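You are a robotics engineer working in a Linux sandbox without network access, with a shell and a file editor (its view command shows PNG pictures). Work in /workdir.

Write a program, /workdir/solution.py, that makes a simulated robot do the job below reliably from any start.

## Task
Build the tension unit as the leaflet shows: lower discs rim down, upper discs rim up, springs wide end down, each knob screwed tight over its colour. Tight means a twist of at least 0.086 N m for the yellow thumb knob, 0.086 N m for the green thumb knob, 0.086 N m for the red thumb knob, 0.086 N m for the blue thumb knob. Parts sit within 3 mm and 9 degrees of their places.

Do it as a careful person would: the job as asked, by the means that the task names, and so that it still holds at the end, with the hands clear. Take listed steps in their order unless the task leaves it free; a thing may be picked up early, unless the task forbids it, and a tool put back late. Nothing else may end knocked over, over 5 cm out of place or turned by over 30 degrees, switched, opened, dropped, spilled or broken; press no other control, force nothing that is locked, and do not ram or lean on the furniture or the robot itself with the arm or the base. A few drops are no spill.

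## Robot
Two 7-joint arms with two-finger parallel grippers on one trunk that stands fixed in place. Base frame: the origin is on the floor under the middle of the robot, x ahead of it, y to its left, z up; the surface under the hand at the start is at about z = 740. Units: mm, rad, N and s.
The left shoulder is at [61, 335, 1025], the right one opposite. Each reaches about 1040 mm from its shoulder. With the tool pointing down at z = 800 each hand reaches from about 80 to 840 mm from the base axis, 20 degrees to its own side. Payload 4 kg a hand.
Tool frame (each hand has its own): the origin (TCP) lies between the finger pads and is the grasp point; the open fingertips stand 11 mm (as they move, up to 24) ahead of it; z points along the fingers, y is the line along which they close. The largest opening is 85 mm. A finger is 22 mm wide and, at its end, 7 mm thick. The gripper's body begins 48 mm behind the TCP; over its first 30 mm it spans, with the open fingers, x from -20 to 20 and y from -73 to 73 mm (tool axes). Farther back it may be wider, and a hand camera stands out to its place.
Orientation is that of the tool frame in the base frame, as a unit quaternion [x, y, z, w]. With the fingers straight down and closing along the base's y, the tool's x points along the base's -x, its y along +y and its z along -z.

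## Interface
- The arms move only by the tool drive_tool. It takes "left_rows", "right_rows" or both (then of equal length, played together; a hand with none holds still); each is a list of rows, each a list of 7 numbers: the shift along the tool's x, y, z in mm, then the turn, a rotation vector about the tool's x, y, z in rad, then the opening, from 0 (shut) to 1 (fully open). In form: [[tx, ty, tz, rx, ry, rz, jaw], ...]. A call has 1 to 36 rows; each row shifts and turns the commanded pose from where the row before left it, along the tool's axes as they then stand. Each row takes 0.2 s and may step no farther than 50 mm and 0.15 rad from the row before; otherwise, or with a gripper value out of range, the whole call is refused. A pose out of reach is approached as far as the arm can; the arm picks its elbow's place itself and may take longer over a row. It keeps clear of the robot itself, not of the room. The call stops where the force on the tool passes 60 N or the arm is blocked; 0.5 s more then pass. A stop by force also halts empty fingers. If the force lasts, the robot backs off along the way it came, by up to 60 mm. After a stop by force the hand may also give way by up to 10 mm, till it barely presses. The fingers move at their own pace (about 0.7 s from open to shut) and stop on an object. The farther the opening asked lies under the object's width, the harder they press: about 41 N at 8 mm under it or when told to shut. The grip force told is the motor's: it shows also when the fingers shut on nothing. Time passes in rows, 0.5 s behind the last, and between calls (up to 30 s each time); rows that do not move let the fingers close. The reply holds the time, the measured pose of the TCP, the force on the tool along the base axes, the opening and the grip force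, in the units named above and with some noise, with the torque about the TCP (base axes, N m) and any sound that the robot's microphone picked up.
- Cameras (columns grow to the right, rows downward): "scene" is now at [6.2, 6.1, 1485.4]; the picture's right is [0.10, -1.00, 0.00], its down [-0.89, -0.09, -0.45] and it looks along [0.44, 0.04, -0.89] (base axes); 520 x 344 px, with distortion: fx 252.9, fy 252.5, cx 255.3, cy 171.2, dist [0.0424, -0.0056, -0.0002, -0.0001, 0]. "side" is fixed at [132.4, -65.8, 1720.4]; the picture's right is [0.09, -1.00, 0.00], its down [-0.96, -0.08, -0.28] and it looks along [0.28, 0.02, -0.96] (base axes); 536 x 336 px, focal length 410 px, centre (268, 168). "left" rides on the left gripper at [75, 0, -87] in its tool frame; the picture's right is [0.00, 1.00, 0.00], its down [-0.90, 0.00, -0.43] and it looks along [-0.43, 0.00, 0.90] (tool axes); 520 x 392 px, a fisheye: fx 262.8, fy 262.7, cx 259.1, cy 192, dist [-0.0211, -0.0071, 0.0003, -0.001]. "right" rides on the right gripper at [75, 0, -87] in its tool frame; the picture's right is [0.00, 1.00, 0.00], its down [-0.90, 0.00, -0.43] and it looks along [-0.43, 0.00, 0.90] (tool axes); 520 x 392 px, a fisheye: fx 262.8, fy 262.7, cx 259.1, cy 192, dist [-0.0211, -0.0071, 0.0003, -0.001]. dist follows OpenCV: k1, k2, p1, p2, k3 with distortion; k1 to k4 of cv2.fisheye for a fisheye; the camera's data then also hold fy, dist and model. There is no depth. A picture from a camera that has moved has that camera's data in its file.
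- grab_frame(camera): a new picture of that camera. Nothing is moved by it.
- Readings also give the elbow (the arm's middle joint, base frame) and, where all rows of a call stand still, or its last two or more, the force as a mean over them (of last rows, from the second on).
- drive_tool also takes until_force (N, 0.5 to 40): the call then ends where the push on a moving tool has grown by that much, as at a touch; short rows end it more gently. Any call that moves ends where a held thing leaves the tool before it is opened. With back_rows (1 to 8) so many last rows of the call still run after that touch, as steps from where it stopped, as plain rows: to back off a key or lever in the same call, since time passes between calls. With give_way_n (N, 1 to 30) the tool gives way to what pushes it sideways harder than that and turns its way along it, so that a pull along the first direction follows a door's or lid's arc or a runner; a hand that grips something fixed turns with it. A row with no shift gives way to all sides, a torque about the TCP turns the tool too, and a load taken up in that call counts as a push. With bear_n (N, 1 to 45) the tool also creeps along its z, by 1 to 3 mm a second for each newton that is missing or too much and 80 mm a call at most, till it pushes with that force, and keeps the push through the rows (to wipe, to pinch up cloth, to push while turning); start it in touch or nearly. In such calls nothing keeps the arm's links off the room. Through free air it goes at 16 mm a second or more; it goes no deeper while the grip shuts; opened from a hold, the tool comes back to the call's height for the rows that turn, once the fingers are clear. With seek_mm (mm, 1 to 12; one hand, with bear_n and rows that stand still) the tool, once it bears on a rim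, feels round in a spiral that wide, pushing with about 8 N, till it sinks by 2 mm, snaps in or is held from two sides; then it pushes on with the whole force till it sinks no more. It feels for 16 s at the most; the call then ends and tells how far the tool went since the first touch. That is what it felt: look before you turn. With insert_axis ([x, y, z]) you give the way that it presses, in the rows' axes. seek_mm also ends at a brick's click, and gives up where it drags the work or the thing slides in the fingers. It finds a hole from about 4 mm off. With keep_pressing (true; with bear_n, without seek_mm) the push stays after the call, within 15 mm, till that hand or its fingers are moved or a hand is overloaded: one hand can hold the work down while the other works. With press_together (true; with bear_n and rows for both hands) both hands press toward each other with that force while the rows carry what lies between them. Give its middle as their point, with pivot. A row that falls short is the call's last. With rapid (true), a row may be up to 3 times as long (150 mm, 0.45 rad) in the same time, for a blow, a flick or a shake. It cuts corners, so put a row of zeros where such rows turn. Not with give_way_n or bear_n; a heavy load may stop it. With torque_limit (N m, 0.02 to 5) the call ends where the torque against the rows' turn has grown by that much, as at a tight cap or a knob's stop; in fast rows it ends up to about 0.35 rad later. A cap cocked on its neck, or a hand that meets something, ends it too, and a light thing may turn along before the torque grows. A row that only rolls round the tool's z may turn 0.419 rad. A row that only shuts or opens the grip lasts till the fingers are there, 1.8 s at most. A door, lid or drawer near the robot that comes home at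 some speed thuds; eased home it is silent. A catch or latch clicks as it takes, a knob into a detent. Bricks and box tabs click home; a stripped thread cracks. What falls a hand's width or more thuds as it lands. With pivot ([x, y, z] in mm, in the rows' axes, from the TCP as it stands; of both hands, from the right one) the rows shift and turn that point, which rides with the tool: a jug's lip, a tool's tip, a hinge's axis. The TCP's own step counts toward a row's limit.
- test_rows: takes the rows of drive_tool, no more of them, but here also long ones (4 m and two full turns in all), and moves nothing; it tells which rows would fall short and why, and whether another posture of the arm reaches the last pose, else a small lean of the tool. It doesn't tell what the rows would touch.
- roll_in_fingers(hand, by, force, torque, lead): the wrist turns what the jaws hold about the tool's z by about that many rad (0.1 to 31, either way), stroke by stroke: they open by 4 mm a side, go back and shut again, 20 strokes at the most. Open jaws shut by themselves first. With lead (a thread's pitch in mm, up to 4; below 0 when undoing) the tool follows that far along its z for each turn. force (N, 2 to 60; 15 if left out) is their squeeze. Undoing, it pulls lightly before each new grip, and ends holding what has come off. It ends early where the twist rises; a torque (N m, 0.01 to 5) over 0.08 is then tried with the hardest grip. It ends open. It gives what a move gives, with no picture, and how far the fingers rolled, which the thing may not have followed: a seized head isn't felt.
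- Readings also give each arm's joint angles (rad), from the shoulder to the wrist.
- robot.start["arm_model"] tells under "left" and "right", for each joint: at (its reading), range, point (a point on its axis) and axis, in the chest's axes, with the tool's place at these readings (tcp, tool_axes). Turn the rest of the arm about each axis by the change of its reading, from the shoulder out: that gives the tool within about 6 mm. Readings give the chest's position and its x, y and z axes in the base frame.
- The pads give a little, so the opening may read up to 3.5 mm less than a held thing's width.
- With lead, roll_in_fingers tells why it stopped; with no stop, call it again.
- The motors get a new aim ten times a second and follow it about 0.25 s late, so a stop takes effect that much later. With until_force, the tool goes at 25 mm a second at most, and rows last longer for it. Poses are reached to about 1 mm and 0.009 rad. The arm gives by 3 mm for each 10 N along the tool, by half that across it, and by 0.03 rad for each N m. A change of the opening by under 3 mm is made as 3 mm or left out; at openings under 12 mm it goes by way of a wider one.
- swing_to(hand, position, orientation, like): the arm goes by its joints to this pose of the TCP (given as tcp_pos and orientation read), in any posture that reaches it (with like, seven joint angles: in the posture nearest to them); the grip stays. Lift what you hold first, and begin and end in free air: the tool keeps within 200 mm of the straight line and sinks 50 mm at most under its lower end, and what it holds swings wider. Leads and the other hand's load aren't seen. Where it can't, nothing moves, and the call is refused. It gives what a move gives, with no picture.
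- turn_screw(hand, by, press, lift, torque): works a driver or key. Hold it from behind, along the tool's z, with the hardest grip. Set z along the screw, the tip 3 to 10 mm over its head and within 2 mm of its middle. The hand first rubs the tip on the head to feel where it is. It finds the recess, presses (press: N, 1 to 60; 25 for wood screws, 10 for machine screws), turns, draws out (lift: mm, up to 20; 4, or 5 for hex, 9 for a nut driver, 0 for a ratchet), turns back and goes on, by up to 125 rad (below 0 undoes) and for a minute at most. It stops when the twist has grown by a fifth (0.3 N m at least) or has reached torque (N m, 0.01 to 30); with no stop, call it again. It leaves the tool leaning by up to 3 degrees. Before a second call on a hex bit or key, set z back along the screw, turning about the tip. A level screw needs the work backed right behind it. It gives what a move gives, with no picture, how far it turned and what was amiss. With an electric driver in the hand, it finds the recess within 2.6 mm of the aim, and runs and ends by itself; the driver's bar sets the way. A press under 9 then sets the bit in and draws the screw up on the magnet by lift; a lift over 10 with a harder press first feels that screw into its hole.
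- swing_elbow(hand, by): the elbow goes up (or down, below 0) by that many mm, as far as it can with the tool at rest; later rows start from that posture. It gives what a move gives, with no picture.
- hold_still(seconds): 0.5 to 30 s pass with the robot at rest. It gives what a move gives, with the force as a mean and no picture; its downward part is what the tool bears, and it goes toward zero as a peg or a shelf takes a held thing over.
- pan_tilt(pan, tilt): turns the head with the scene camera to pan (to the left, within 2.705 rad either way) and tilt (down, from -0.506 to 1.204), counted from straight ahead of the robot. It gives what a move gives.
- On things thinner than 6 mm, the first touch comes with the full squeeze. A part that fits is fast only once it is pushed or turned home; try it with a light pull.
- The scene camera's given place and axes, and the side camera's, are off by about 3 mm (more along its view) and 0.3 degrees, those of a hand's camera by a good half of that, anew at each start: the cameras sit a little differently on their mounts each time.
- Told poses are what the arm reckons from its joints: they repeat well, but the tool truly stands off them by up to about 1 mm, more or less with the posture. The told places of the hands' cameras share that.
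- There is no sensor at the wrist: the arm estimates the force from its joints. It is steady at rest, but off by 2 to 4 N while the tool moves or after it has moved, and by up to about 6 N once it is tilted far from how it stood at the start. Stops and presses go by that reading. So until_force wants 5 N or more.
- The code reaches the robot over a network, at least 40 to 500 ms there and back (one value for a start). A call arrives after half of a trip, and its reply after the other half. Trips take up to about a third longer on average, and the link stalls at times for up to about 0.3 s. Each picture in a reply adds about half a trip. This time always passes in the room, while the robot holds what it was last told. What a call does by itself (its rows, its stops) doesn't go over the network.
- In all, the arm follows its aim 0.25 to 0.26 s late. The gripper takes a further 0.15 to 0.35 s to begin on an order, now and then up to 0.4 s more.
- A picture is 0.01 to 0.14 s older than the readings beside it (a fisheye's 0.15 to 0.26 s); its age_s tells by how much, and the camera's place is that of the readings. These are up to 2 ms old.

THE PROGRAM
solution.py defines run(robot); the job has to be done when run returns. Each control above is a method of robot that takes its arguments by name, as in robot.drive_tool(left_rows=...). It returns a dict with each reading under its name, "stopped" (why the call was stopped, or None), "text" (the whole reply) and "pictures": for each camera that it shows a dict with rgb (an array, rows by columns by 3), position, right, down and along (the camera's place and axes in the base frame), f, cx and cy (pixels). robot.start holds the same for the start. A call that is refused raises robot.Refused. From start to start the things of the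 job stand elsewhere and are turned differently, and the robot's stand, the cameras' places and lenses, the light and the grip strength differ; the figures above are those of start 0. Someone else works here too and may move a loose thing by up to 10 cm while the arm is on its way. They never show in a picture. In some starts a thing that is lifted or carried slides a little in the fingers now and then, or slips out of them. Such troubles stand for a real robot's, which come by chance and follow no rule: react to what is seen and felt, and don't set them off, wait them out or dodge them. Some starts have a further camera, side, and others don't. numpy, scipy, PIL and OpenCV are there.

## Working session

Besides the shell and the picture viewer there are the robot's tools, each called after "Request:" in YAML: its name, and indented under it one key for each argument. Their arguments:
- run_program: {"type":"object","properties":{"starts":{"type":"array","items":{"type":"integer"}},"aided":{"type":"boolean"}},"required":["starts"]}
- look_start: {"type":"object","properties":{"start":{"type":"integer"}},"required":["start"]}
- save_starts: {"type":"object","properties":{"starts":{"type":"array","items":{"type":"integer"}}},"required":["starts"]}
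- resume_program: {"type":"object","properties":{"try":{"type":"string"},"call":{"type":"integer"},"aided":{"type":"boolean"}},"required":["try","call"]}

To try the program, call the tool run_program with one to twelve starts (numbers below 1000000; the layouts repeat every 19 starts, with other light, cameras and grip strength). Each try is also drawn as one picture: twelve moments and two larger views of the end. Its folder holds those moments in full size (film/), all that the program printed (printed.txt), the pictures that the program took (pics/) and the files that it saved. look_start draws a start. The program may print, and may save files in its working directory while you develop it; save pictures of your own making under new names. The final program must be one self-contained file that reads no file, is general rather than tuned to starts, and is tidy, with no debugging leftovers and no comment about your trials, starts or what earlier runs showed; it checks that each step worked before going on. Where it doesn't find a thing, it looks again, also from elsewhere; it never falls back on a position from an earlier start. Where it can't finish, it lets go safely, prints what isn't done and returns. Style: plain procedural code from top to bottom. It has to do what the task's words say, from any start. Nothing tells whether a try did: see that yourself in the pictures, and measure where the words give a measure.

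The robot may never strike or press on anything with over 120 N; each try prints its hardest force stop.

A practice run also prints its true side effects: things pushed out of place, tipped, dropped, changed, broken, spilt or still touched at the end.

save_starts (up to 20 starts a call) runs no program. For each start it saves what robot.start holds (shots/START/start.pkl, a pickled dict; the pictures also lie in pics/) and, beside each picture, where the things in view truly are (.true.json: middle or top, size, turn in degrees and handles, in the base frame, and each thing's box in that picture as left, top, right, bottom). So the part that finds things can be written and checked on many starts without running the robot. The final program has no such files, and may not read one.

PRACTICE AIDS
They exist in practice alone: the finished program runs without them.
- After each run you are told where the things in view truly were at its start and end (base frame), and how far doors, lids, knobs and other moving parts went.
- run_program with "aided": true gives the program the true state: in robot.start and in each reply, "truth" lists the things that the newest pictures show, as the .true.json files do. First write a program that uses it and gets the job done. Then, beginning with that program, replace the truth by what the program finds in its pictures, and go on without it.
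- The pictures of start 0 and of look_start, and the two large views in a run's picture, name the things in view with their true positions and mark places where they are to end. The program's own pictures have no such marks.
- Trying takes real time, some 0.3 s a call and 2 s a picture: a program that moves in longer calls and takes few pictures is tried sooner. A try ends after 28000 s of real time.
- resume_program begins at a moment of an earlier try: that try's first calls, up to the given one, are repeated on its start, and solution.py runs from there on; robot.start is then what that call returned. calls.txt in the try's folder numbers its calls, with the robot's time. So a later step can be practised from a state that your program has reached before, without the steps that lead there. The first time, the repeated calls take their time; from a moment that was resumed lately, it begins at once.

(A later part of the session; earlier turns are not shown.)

View /workdir/v/a.png

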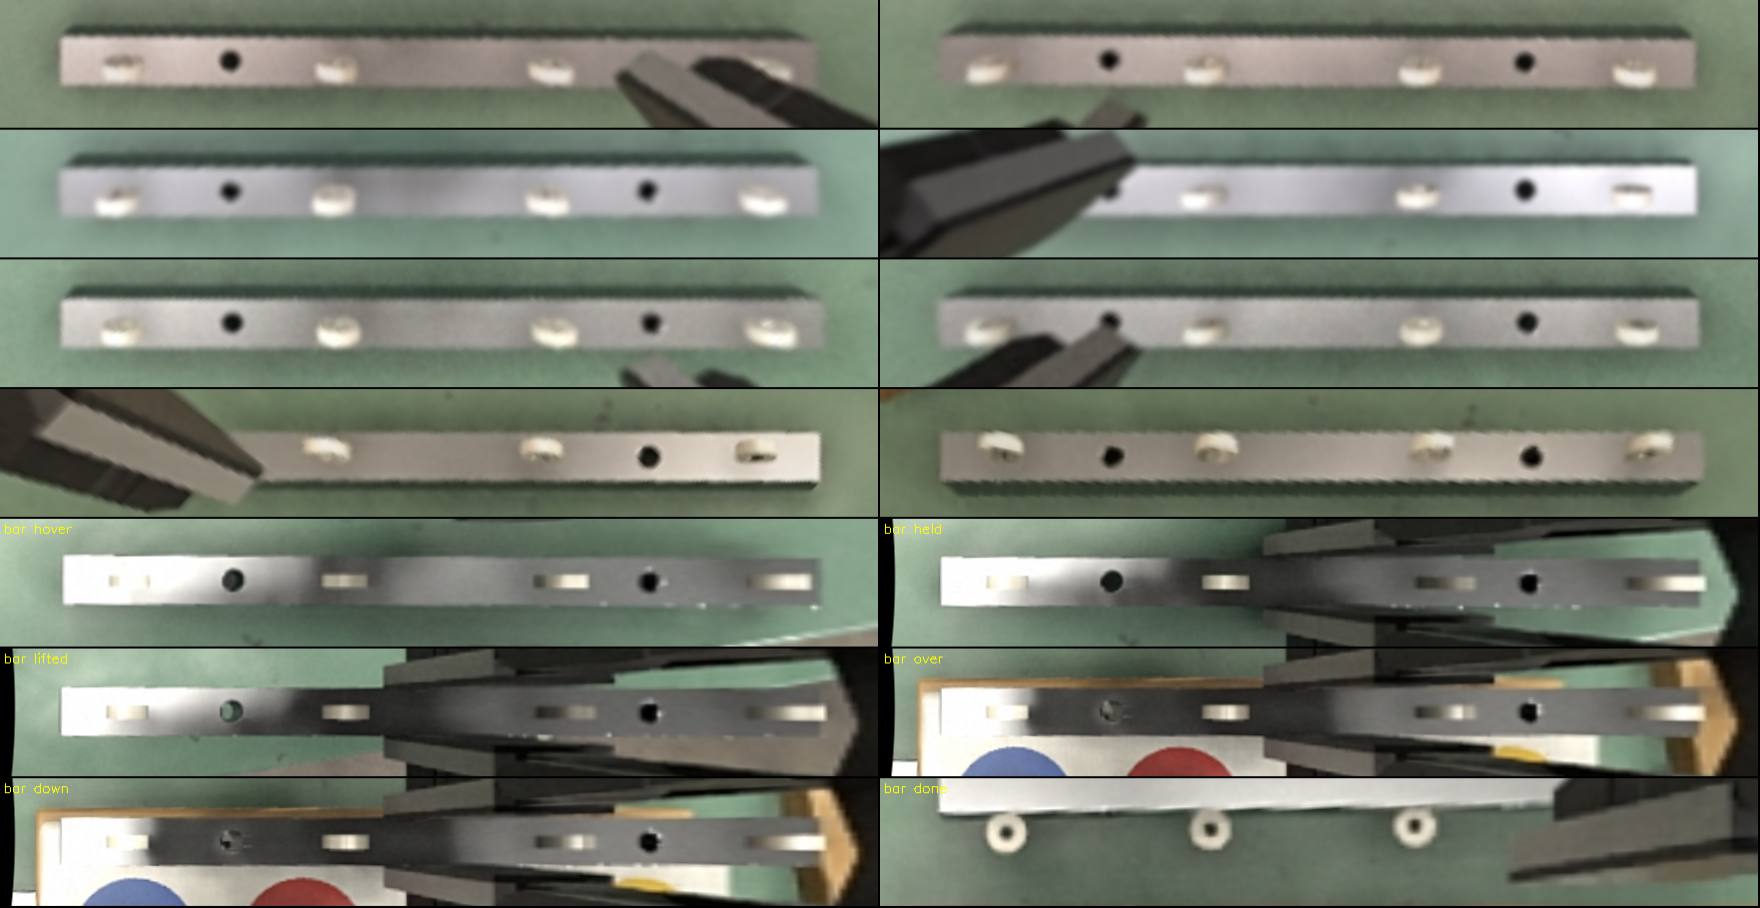

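```bash
cd /workdir && ls -la . src dev && cat src/a_head.py src/b_cam.py src/c_move.py
```

```text
.:
total 60
drwxr-xr-x  9 agent agent  4096 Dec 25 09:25 .
drwxr-xr-x 22 root  root   4096 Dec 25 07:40 ..
drwxr-xr-x  2 agent agent  4096 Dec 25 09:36 dev
drwxr-xr-x  2 agent agent  4096 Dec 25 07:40 pics
drwxr-xr-x 18 agent agent  4096 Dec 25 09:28 runs
drwxr-xr-x 21 agent agent  4096 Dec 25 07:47 shots
-rw-r--r--  1 agent agent 16969 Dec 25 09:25 solution.py
drwxr-xr-x  2 agent agent  4096 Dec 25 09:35 src
drwxr-xr-x  3 agent agent  4096 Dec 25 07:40 start0
-rw-r--r--  1 agent agent   783 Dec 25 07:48 tr.py
drwxr-xr-x  2 agent agent  4096 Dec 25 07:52 v

dev:
total 358776
drwxr-xr-x 2 agent agent      4096 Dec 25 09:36 .
drwxr-xr-x 9 agent agent      4096 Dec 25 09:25 ..
-rw-r--r-- 1 agent agent      1619 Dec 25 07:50 base0.py
-rw-r--r-- 1 agent agent      2858 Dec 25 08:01 base1.py
-rw-r--r-- 1 agent agent      1261 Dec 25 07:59 bases.pkl
-rw-r--r-- 1 agent agent      2905 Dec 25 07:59 camt.py
-rw-r--r-- 1 agent agent      3072 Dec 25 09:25 collect1.py
-rw-r--r-- 1 agent agent     12190 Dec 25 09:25 core.py
-rw-r--r-- 1 agent agent 367242889 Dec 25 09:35 d014.pkl
-rw-r--r-- 1 agent agent      1048 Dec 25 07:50 e1.py
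-rw-r--r-- 1 agent agent      1743 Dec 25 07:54 e2.py
-rw-r--r-- 1 agent agent      1489 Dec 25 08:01 e3.py
-rw-r--r-- 1 agent agent       377 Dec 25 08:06 e4.py
-rw-r--r-- 1 agent agent       804 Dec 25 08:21 e5.py
-rw-r--r-- 1 agent agent      2140 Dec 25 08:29 e6.py
-rw-r--r-- 1 agent agent       914 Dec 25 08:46 e7.py
-rw-r--r-- 1 agent agent      1557 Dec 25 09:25 harness.py
-rw-r--r-- 1 agent agent      1995 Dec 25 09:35 lib.py
-rw-r--r-- 1 agent agent       655 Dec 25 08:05 mont.py
-rw-r--r-- 1 agent agent       752 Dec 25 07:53 t1.py
-rw-r--r-- 1 agent agent       682 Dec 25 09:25 t10.py
-rw-r--r-- 1 agent agent       595 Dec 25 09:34 t11.py
-rw-r--r-- 1 agent agent      1130 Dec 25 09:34 t12.py
-rw-r--r-- 1 agent agent      1723 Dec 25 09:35 t13.py
-rw-r--r-- 1 agent agent       996 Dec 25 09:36 t14.py
-rw-r--r-- 1 agent agent      2534 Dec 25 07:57 t2.py
-rw-r--r-- 1 agent agent      1923 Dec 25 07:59 t3.py
-rw-r--r-- 1 agent agent       863 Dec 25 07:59 t4.py
-rw-r--r-- 1 agent agent       995 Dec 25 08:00 t5.py
-rw-r--r-- 1 agent agent      1077 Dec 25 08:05 t6.py
-rw-r--r-- 1 agent agent       781 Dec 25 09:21 t7.py
-rw-r--r-- 1 agent agent      1105 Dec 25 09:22 t8.py
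-rw-r--r-- 1 agent agent       863 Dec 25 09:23 t9.py

src:
total 28
drwxr-xr-x 2 agent agent 4096 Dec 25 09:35 .
drwxr-xr-x 9 agent agent 4096 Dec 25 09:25 ..
-rw-r--r-- 1 agent agent 1264 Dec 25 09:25 a_head.py
-rw-r--r-- 1 agent agent 2868 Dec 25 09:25 b_cam.py
-rw-r--r-- 1 agent agent 4019 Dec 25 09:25 c_move.py
-rw-r--r-- 1 agent agent 4528 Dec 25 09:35 d_base.py
"""Builds the thread tension unit: eyelet bar, lower discs, upper discs, springs, thumb knobs.

Lengths are in mm and angles in rad, in the robot's base frame. A hand pose is the array
(x, y, z, yaw, pitch): yaw turns the downward tool about the vertical, and pitch swings the
fingers away from the hand camera's side.
"""
from types import SimpleNamespace

import cv2
import numpy as np
from scipy.optimize import least_squares
from scipy.spatial.transform import Rotation

# The robot.
HANDS = ('left', 'right')
SIDE = {'left': 1, 'right': -1}
SHOULDER = {'left': np.array([60., 330., 1025.]), 'right': np.array([60., -330., 1025.])}
WRIST = 309.5           # from the TCP back to the wrist's centre
REACH = 715.            # from the shoulder to the wrist's centre, with some bend left
TIP = 24.               # the nearly shut fingertips stand this far ahead of the TCP
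FULL_OPENING = 85.
DOWN = np.diag([-1., 1., -1.])
UP = np.array([0., 0., 1.])

# The unit; heights are above the table.
NOMINAL_TABLE = 740.
PLATE, POST_TOP, PIN_TOP = 28., 64.5, 42.
POST_PITCH, RING_RADIUS, PINS_BEHIND = 52., 19.4, 29.
HOVER = 100.            # TCP height at which fingers and load clear everything on the table


class Failed(Exception):
    """A step did not work."""


# ---------------------------------------------------------------- cameras

def make_view(picture, mount=np.zeros(6)):
    """A picture with its camera; mount corrects the told place by a shift and a turn."""
    u, _, vt = np.linalg.svd(np.array([picture['right'], picture['down'], picture['along']], float))
    axes = u @ vt
    return SimpleNamespace(
        rgb=np.asarray(picture['rgb'], np.float32),
        origin=np.array(picture['position'], float) + mount[:3] @ axes,
        axes=Rotation.from_rotvec(mount[3:]).as_matrix() @ axes,
        focal=np.array([picture['f'], picture.get('fy', picture['f'])]),
        centre=np.array([picture['cx'], picture['cy']]),
        dist=np.array(picture.get('dist', np.zeros(5)), float),
        fisheye=picture.get('model') == 'fisheye')


def project(view, points):
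    """The pixels at which points appear."""
    q = (np.asarray(points, float) - view.origin) @ view.axes.T
    radius = np.hypot(q[..., 0], q[..., 1]) + 1e-9
    angle = np.minimum(np.arctan2(radius, q[..., 2]), 1.45)
    r = angle if view.fisheye else np.tan(np.minimum(angle, 1.1))
    k = view.dist
    bend = 1 + r ** 2 * (k[0] + r ** 2 * (k[1] + view.fisheye * r ** 2 * (k[2] + r ** 2 * k[3])))
    return view.centre + view.focal * q[..., :2] * (r * bend / radius)[..., None]


def rays(view, pixels):
    """The directions in which a hand camera's pixels look."""
    xy = (np.asarray(pixels, float) - view.centre) / view.focal
    radius = np.hypot(xy[..., 0], xy[..., 1]) + 1e-12
    t, k = radius, view.dist
    for _ in range(6):
        t = radius / (1 + t ** 2 * (k[0] + t ** 2 * (k[1] + t ** 2 * (k[2] + t ** 2 * k[3]))))
    return np.concatenate([xy * (np.sin(t) / radius)[..., None], np.cos(t)[..., None]], -1) @ view.axes


def on_level(view, pixels, z):
    """Where the rays of pixels meet the level z."""
    d = rays(view, pixels)
    return view.origin + d * ((z - view.origin[2]) / d[..., 2])[..., None]


def sample(image, pixels):
    """An image's values at a two-dimensional array of pixels; 0 outside of it."""
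    pixels = np.asarray(pixels, np.float32)
    return cv2.remap(image, pixels[..., 0], pixels[..., 1], cv2.INTER_LINEAR)


def level_grid(low, high, z, cell):
    """Points on the level z, with x along the rows and y along the columns."""
    x, y = np.meshgrid(np.arange(low[0], high[0], cell), np.arange(low[1], high[1], cell), indexing='ij')
    return np.stack([x, y, np.full_like(x, z)], -1)


def heading(angle):
    return np.stack([np.cos(angle), np.sin(angle), np.zeros_like(angle)], -1)


def ring_kernel(inner, outer, cell):
    n = int(outer / cell) + 1
    radius = np.hypot(*np.mgrid[-n:n + 1, -n:n + 1]) * cell
    kernel = ((radius >= inner) & (radius <= outer)).astype(np.float32)
    return kernel / kernel.sum()


def saturation(rgb):
    return 1 - rgb.min(-1) / (rgb.max(-1) + 1e-3)


# ---------------------------------------------------------------- arms

def tool_axes(pose):
    return Rotation.from_euler('ZY', [pose[3], -pose[4]]).as_matrix() @ DOWN


def make_pose(point, yaw, pitch=0.):
    return np.array([*point, yaw, pitch], float)


def raised(pose, by):
    return pose + [0, 0, by, 0, 0]


def at_height(pose, z):
    return np.array([pose[0], pose[1], z, pose[3], pose[4]])


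def azimuth(hand, point):
    return np.arctan2(point[1] - SHOULDER[hand][1], point[0] - SHOULDER[hand][0])


def wrist_yaw(hand, point, roll):
    """The yaw with the wrist rolled that far (0 to 2 pi) from the end of its range."""
    return azimuth(hand, point) + SIDE[hand] * roll


def stretch(hand, pose):
    """How far the wrist's centre is from the shoulder."""
    return np.linalg.norm(pose[:3] - WRIST * tool_axes(pose)[:, 2] - SHOULDER[hand])


def within_reach(hand, pose):
    """The pose, drawn toward the shoulder until the arm reaches it."""
    while stretch(hand, pose) > REACH - 10:
        pose = pose - 5 * np.r_[heading(azimuth(hand, pose)), 0, 0]
    return pose


def measured(job, hand):
    """The TCP's place and axes as last read."""
    return (np.array(job.reading[hand + '_tcp_pos'], float),
            Rotation.from_quat(job.reading[hand + '_orientation']).as_matrix())


def opening(job, hand):
    return job.reading[hand + '_opening']


def adopt_measured(job, hand):
    """Takes the measured pose as the commanded one, as the robot does after a stop."""
    arm = job.arms[hand]
    arm.place, arm.axes = measured(job, hand)
    yaw = np.arctan2(-arm.axes[0, 1], arm.axes[1, 1])
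    yaw = arm.pose[3] + (yaw - arm.pose[3] + np.pi) % (2 * np.pi) - np.pi
    arm.pose = make_pose(arm.place, yaw, np.arctan2(arm.axes[:, 2] @ heading(yaw), -arm.axes[2, 2]))


def drive(job, hand, rows, **options):
    """Plays rows of six numbers with the present jaw; returns why they stopped, if they did."""
    jaw = job.arms[hand].jaw / FULL_OPENING
    rows = [[float(v) for v in row] + [jaw] for row in rows]
    for first in range(0, len(rows), 36):
        job.reading = job.robot.drive_tool(**{hand + '_rows': rows[first:first + 36]}, **options)
        if job.reading['stopped']:
            break
    return job.reading['stopped']


def move(job, hand, *poses, jaw=None, step=45., rest=0, **options):
    """Moves along straight lines through poses; returns whether the last one was reached."""
    arm = job.arms[hand]
    if jaw is not None:
        arm.jaw = jaw
    rows = []
    for goal in poses:
        change = goal - arm.pose
        count = int(np.ceil(max(np.linalg.norm(change[:3]) / step, np.hypot(*change[3:]) / .13, .1)))
        for pose in np.linspace(arm.pose, goal, count + 1)[1:]:
            axes = tool_axes(pose)
            rows.append([*(pose[:3] - arm.place) @ arm.axes, *Rotation.from_matrix(arm.axes.T @ axes).as_rotvec()])
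            arm.place, arm.axes = pose[:3], axes
        arm.pose = goal
        rows.append([0] * 6)
    stopped = drive(job, hand, rows[:-1] + [[0] * 6] * rest, **options)
    place, axes = measured(job, hand)
    turn = Rotation.from_matrix(axes @ arm.axes.T).as_rotvec()
    if stopped or np.linalg.norm(place - arm.place) > 4 or np.linalg.norm(turn) > .03:
        adopt_measured(job, hand)
        return False
    arm.place = arm.place + .35 * (place - arm.place)
    arm.axes = Rotation.from_rotvec(.35 * turn).as_matrix() @ arm.axes
    return True


def set_jaw(job, hand, width):
    job.arms[hand].jaw = width
    drive(job, hand, [[0] * 6])


def park(job, hand):
    """Lifts a hand and takes it to its own side, out of the other one's way."""
    place = np.array([290., SIDE[hand] * 590., job.table + 270])
    pose = job.arms[hand].pose
    if np.linalg.norm(pose[:3] - place) > 20:
        move(job, hand, at_height(pose, max(pose[2], job.table + 180)),
             make_pose(place, wrist_yaw(hand, place, .6)))


def take_picture(job, hand):
    return job.robot.grab_frame(camera=hand)['pictures'][hand]
```

```bash
cd /workdir && cat src/d_base.py dev/harness.py dev/collect1.py dev/lib.py tr.py
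```

```text
# ---------------------------------------------------------------- the base

def post_places(base):
    """The four rings' centres from the base's (x, y, z, yaw), leftmost first."""
    return base[:3] + np.outer([1.5, .5, -.5, -1.5], POST_PITCH * heading(base[3] + np.pi / 2))


def spot_base(view):
    """The best match of four coloured rings in a row on white: its score and (x, y, z, yaw)."""
    cell = 2.
    grid = level_grid((250, -350), (860, 560), NOMINAL_TABLE + PLATE, cell)
    brightness = view.rgb.min(-1)
    low, high = np.percentile(brightness, [88, 97])
    white = np.median(view.rgb[(brightness >= low) & (brightness <= high)], 0)
    top = sample(view.rgb, project(view, grid)) / white
    colourful = saturation(top) * (top.max(-1) > .2)
    pale = np.minimum(top.min(-1), .8) * (colourful < .25)
    ring = (cv2.filter2D(np.minimum(colourful, .6), -1, ring_kernel(9, 17, cell))
            + cv2.filter2D(pale, -1, ring_kernel(22, 29, cell)))
    best = 0, None
    for yaw in np.radians(np.arange(-40, 41, 2)):
        row = np.min([cv2.warpAffine(ring, np.float32([[1, 0, -dy], [0, 1, -dx]]), ring.shape[::-1])
                      for dx, dy, _ in post_places(np.array([0, 0, 0, yaw])) / cell], 0)
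        if row.max() > best[0]:
            best = row.max(), np.r_[grid[np.unravel_index(row.argmax(), row.shape)], yaw]
    return best


def ring_edges(view, base, span):
    """Pixels on the rings' outlines, found within span of where base puts them, and their rings."""
    spokes = heading(np.linspace(0, 2 * np.pi, 60, endpoint=False))
    radii = RING_RADIUS + np.arange(-span, span + .1, .2)
    pixels, rings = [], []
    for index, centre in enumerate(post_places(base)):
        rgb = sample(view.rgb, project(view, centre + spokes[:, None] * radii[:, None]))
        inner, outer = rgb[:, :4].mean(1), rgb[:, -4:].mean(1)
        clean = (saturation(inner) > saturation(outer) + .2) & (outer.min(1) > inner.min(1) + 40)
        paleness = rgb.min(-1)
        share = (paleness - inner.min(1)[:, None]) / (outer.min(1) - inner.min(1) + 1e-3)[:, None]
        edge = radii[-1] + .1 - .2 * np.clip(share, -.1, 1.1).sum(1)
        pixels.append(project(view, centre + spokes * edge[:, None])[clean])
        rings += [index] * clean.sum()
    return np.concatenate(pixels), np.array(rings, int)


def tempered(residuals, scale):
    """Residuals whose squares count ever less beyond scale, so that outliers do little harm."""
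    return np.sign(residuals) * scale * np.sqrt(np.log1p((residuals / scale) ** 2))


def fit_base(pictures, base):
    """The base's pose and the camera's mounting error that explain the rings in all pictures."""
    x = np.r_[base, np.zeros(7)]
    for span in (7, 4, 3, 3):
        edges = [ring_edges(make_view(picture, x[4:10]), x[:4], span) for picture in pictures]
        if sum(len(rings) > 100 for _, rings in edges) < 3:
            raise Failed('the rings of the base are not seen')

        def gaps(x):
            return np.concatenate([
                np.linalg.norm(on_level(make_view({**picture, 'rgb': 0}, x[4:10]), pixels, x[2])
                               - post_places(x[:4])[rings], axis=1) - RING_RADIUS - x[10]
                for picture, (pixels, rings) in zip(pictures, edges)])

        def misfit(x):
            return np.r_[tempered(gaps(x), span / 6) / 2.2, x[4:7] / [1.5, 1.5, 3.5], x[7:10] / .0035,
                         tempered(x[2] - NOMINAL_TABLE - PLATE, 1.) / .7]

        x = least_squares(misfit, x, x_scale=[1, 1, 1, .01, 1, 1, 1, .01, .01, .01, 1]).x
    if np.median(abs(gaps(x))) > .6:
        raise Failed('the rings of the base do not fit')
    return x[:4], x[4:10]


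def calibrate(job, hand, base):
    """Looks at the rings from several sides, to learn where this arm finds the base and its camera."""
    pictures = []
    for ahead, aside, height, roll, pitch in ((-15, 0, 85, .2, .35), (10, -45, 80, .3, 0), (0, 45, 130, 1., 0),
                                              (0, 0, 85, 1.7, 0), (-5, -15, 85, 2.4, 0)):
        point = base[:3] + [ahead, SIDE[hand] * aside, height]
        move(job, hand, within_reach(hand, make_pose(point, wrist_yaw(hand, point, roll), pitch)), jaw=FULL_OPENING, rest=1)
        pictures.append(take_picture(job, hand))
    matches = sorted((spot_base(make_view(picture)) for picture in pictures), key=lambda match: -match[0])
    arm = job.arms[hand]
    arm.base, arm.mount = fit_base(pictures, np.median([base for _, base in matches[:3]], 0))
    return pictures




# ---- dev harness
import time as _time
np.set_printoptions(suppress=True, precision=2, linewidth=200)
class _Spy:
    def __init__(s, robot):
        s._r = robot; s.start = robot.start; s.Refused = robot.Refused; s.n = 0; s.truth = []
    def __getattr__(s, name):
        f = getattr(s._r, name)
        def call(**kw):
            r = f(**kw); s.n += 1
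            if 'truth' in r: s.truth = r['truth']
            if name == 'grab_frame':
                print('   #%d pic %s t=%s' % (s.n, kw['camera'], r.get('t'))); return r
            h = kw.get('hand') or ('left' if 'left_rows' in kw else 'right')
            extra = [l for l in r['text'].split('\n') if not l.startswith(('t:', 'left', 'right', 'chest', 'head', 'truth'))]
            if h + '_tcp_pos' not in r: print('   #%d' % s.n, name, r['text']); return r
            R = Rotation.from_quat(r[h + '_orientation']).as_matrix()
            print('   #%d t=%.1f %s %s n=%d %s' % (s.n, r['t'], name[:5], h[0], len(kw.get(h + '_rows', [])), {k: v for k, v in kw.items() if 'rows' not in k and k != 'hand'} or ''),
                  r[h + '_tcp_pos'], 'yaw %.3f z(%.3f %.3f)' % (np.arctan2(-R[0, 1], R[1, 1]), R[0, 2], R[1, 2]), 'op', r[h + '_opening'], 'g', r[h + '_grip_force'],
                  'F', r[h + '_wrist_force'], 'Tz', r[h + '_ft_torque'][2], 'q7', r[h + '_joint angles'][6], [e[:110] for e in extra] or '')
            return r
        return call
_run = run
def run(robot):
    _run(_Spy(robot))
    print('cpu', round(_time.process_time(), 1)); print(('.' * 100 + '\n') * 22)
import json
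def run(robot):
    job = SimpleNamespace(robot=robot, reading=robot.start, table=NOMINAL_TABLE, arms={})
    for hand in HANDS:
        job.arms[hand] = SimpleNamespace(pose=np.zeros(5), jaw=opening(job, hand) * 0 + 85, base=None, mount=np.zeros(6))
        adopt_measured(job, hand)
    found = [spot_base(make_view(p)) for p in robot.start['pictures'].values()]
    print('base', list(zip(robot.start['pictures'], found)))
    base = max(found, key=lambda f: f[0])[1]
    things = list(robot.start['truth']); log = []
    def pic(hand, tag, thing=None):
        take_picture(job, hand); log.append(dict(n=robot.n, hand=hand, tag=tag, thing=thing, truth=robot.truth, pose=list(job.arms[hand].pose), jaw=opening(job,hand)))
        for t in robot.truth:
            if not any(o['name'] == t['name'] and np.hypot(*np.subtract(o['centre'], t['centre'])[:2]) < 5 for o in things): things.append(t)
    try:
        for hand in HANDS:
            park(job, 'left' if hand == 'right' else 'right')
            if hand == 'right': move(job, hand, within_reach(hand, make_pose(base[:3] + [-60, -100, 200], wrist_yaw(hand, base, .4))))
            try: calibrate(job, hand, base)
            except Failed as e: print('CALFAIL', e)
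            print('CAL', hand, job.arms[hand].base, job.arms[hand].mount[:3], np.degrees(job.arms[hand].mount[3:]))
            log.append(dict(tag='cal', hand=hand, base=list(job.arms[hand].base), mount=list(job.arms[hand].mount), n=robot.n))
            for dx, dy in {'left': [(0, 40), (-20, 200), (-110, 280), (-110, 60)], 'right': [(-100, -60), (-90, -220), (30, -240)]}[hand]:
                point = np.array([base[0] + dx, base[1] + dy, job.table + 240])
                move(job, hand, within_reach(hand, make_pose(point, wrist_yaw(hand, point, .2))), rest=1); pic(hand, 'survey')
            if hand == 'left':
                discs = [t for t in things if 'disc' in t['name']]
                todo = [t for t in things if 'bar' in t['name']] + [discs[i] for i in (0, 3, 5, 6)]
            else:
                springs = [t for t in things if 'spring' in t['name']]
                todo = springs[:2] + [t for t in things if 'knob' in t['name']]
            for k, t in enumerate(todo):
                point = np.array([*t['centre'][:2], job.table + HOVER])
                far = point[0] > base[0] + 50
                rolls = (1.3, .2) if k % 2 else (.2, 1.3)
                for roll in rolls:
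                    pose = make_pose(point + [0, 0, 40 * (point[0] > base[0] + 120)], wrist_yaw(hand, point, roll))
                    move(job, hand, within_reach(hand, pose), jaw=40, rest=1); pic(hand, 'close', t)
            move(job, hand, raised(job.arms[hand].pose, 60), jaw=85)
        for rows in ([[20, 0, 0, 0, 0, .4, 1]], [[0, 0, -1, 0, 0, .4, 1]]):
            try: robot.drive_tool(right_rows=rows)
            except robot.Refused as e: print('REFUSED', e)
        print(robot.test_rows(right_rows=[[0, 0, 0, 0, 0, -3, 1], [-700, 0, 0, 0, 0, 0, 1]]))
    finally:
        json.dump(log, open('log.json', 'w'))
import sys,json,glob,pickle,time,os
import numpy as np, cv2
np.set_printoptions(suppress=True,precision=2,linewidth=200)
def src(*names):
    g={}
    for n in sorted(glob.glob('/workdir/src/*.py')):
        if not names or os.path.basename(n)[0] in names: exec(compile(open(n).read(),n,'exec'),g)
    return g
def loadpic(f):
    p=json.load(open(f[:-4]+'.json')); p['rgb']=cv2.imread(f)[...,::-1].copy(); return p
def pics(run):
    "number -> (camera, picture)"
    return {int(os.path.basename(f).split('_')[0]):(os.path.basename(f).split('_')[1][:-4],f) for f in sorted(glob.glob(f'/workdir/runs/{run}/pics/*.png')) if not os.path.basename(f).startswith('000')}
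def tile(ims,n,path='/workdir/v/a.png',width=1760):
    ims=[np.clip(i,0,255).astype(np.uint8) for i in ims]; ims=[cv2.cvtColor(i,cv2.COLOR_GRAY2BGR) if i.ndim==2 else i for i in ims]
    H=max(i.shape[0] for i in ims);W=max(i.shape[1] for i in ims)
    ims=[cv2.copyMakeBorder(i,0,H-i.shape[0]+2,0,W-i.shape[1]+2,0) for i in ims]
    while len(ims)%n: ims.append(ims[0]*0)
    im=np.vstack([np.hstack(ims[i:i+n]) for i in range(0,len(ims),n)])
    k=width/im.shape[1]; cv2.imwrite(path,cv2.resize(im,None,fx=k,fy=k,interpolation=cv2.INTER_CUBIC if k>1 else cv2.INTER_AREA))
def label(im,t):
    im=np.ascontiguousarray(np.clip(im,0,255).astype(np.uint8)); cv2.putText(im,str(t),(3,14),0,.45,(0,255,255),1); return im
def load014(s,g):
    "list of (entry, view) with calibrated views"
    P=pics(f'014_start{s}'); L=json.load(open(f'/workdir/runs/014_start{s}/log.json')); out=[]; bases={}
    for h in ('left','right'):
        ps=[loadpic(P[n][1]) for n in P if P[n][0]==h]
        c=[l for l in L if l['tag']=='cal' and l['hand']==h][0]
        b,m=g['fit_base'](ps[:8],np.array(c['base'])); bases[h]=b
        es=[dict(tag='cal',hand=h,jaw=85,thing=None)]*5+[l for l in L if l['tag']!='cal' and l['hand']==h]
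        assert len(es)==len(ps)
        out+=[(e,g['make_view'](p,m)) for e,p in zip(es,ps)]
    return out,bases
import json,glob,pickle,numpy as np
def truth(s):
    T={}
    for f in glob.glob(f'shots/{s}/pics/*.true.json'):
        for t in json.load(open(f))['things']:
            T[(t['name'],tuple(t['centre']))]=t
    return list(T.values())
if __name__=='__main__':
  for s in range(19):
    st=pickle.load(open(f'shots/{s}/start.pkl','rb'))
    T=truth(s)
    print('==',s,st['left_tcp_pos'],st['left_orientation'],st['right_tcp_pos'],st['right_orientation'],st['chest position'],list(st['pictures']),st['head pan, tilt'])
    for n in sorted(set(t['name'] for t in T)):
        L=[t for t in T if t['name']==n]
        if len(L)>1: print('  ',n,len(L),L[0]['yaw'],[tuple(int(v) for v in t['centre']) for t in L][:2])
        else: print('  ',n,L[0]['centre'],L[0]['yaw'],L[0]['tilt'])
```

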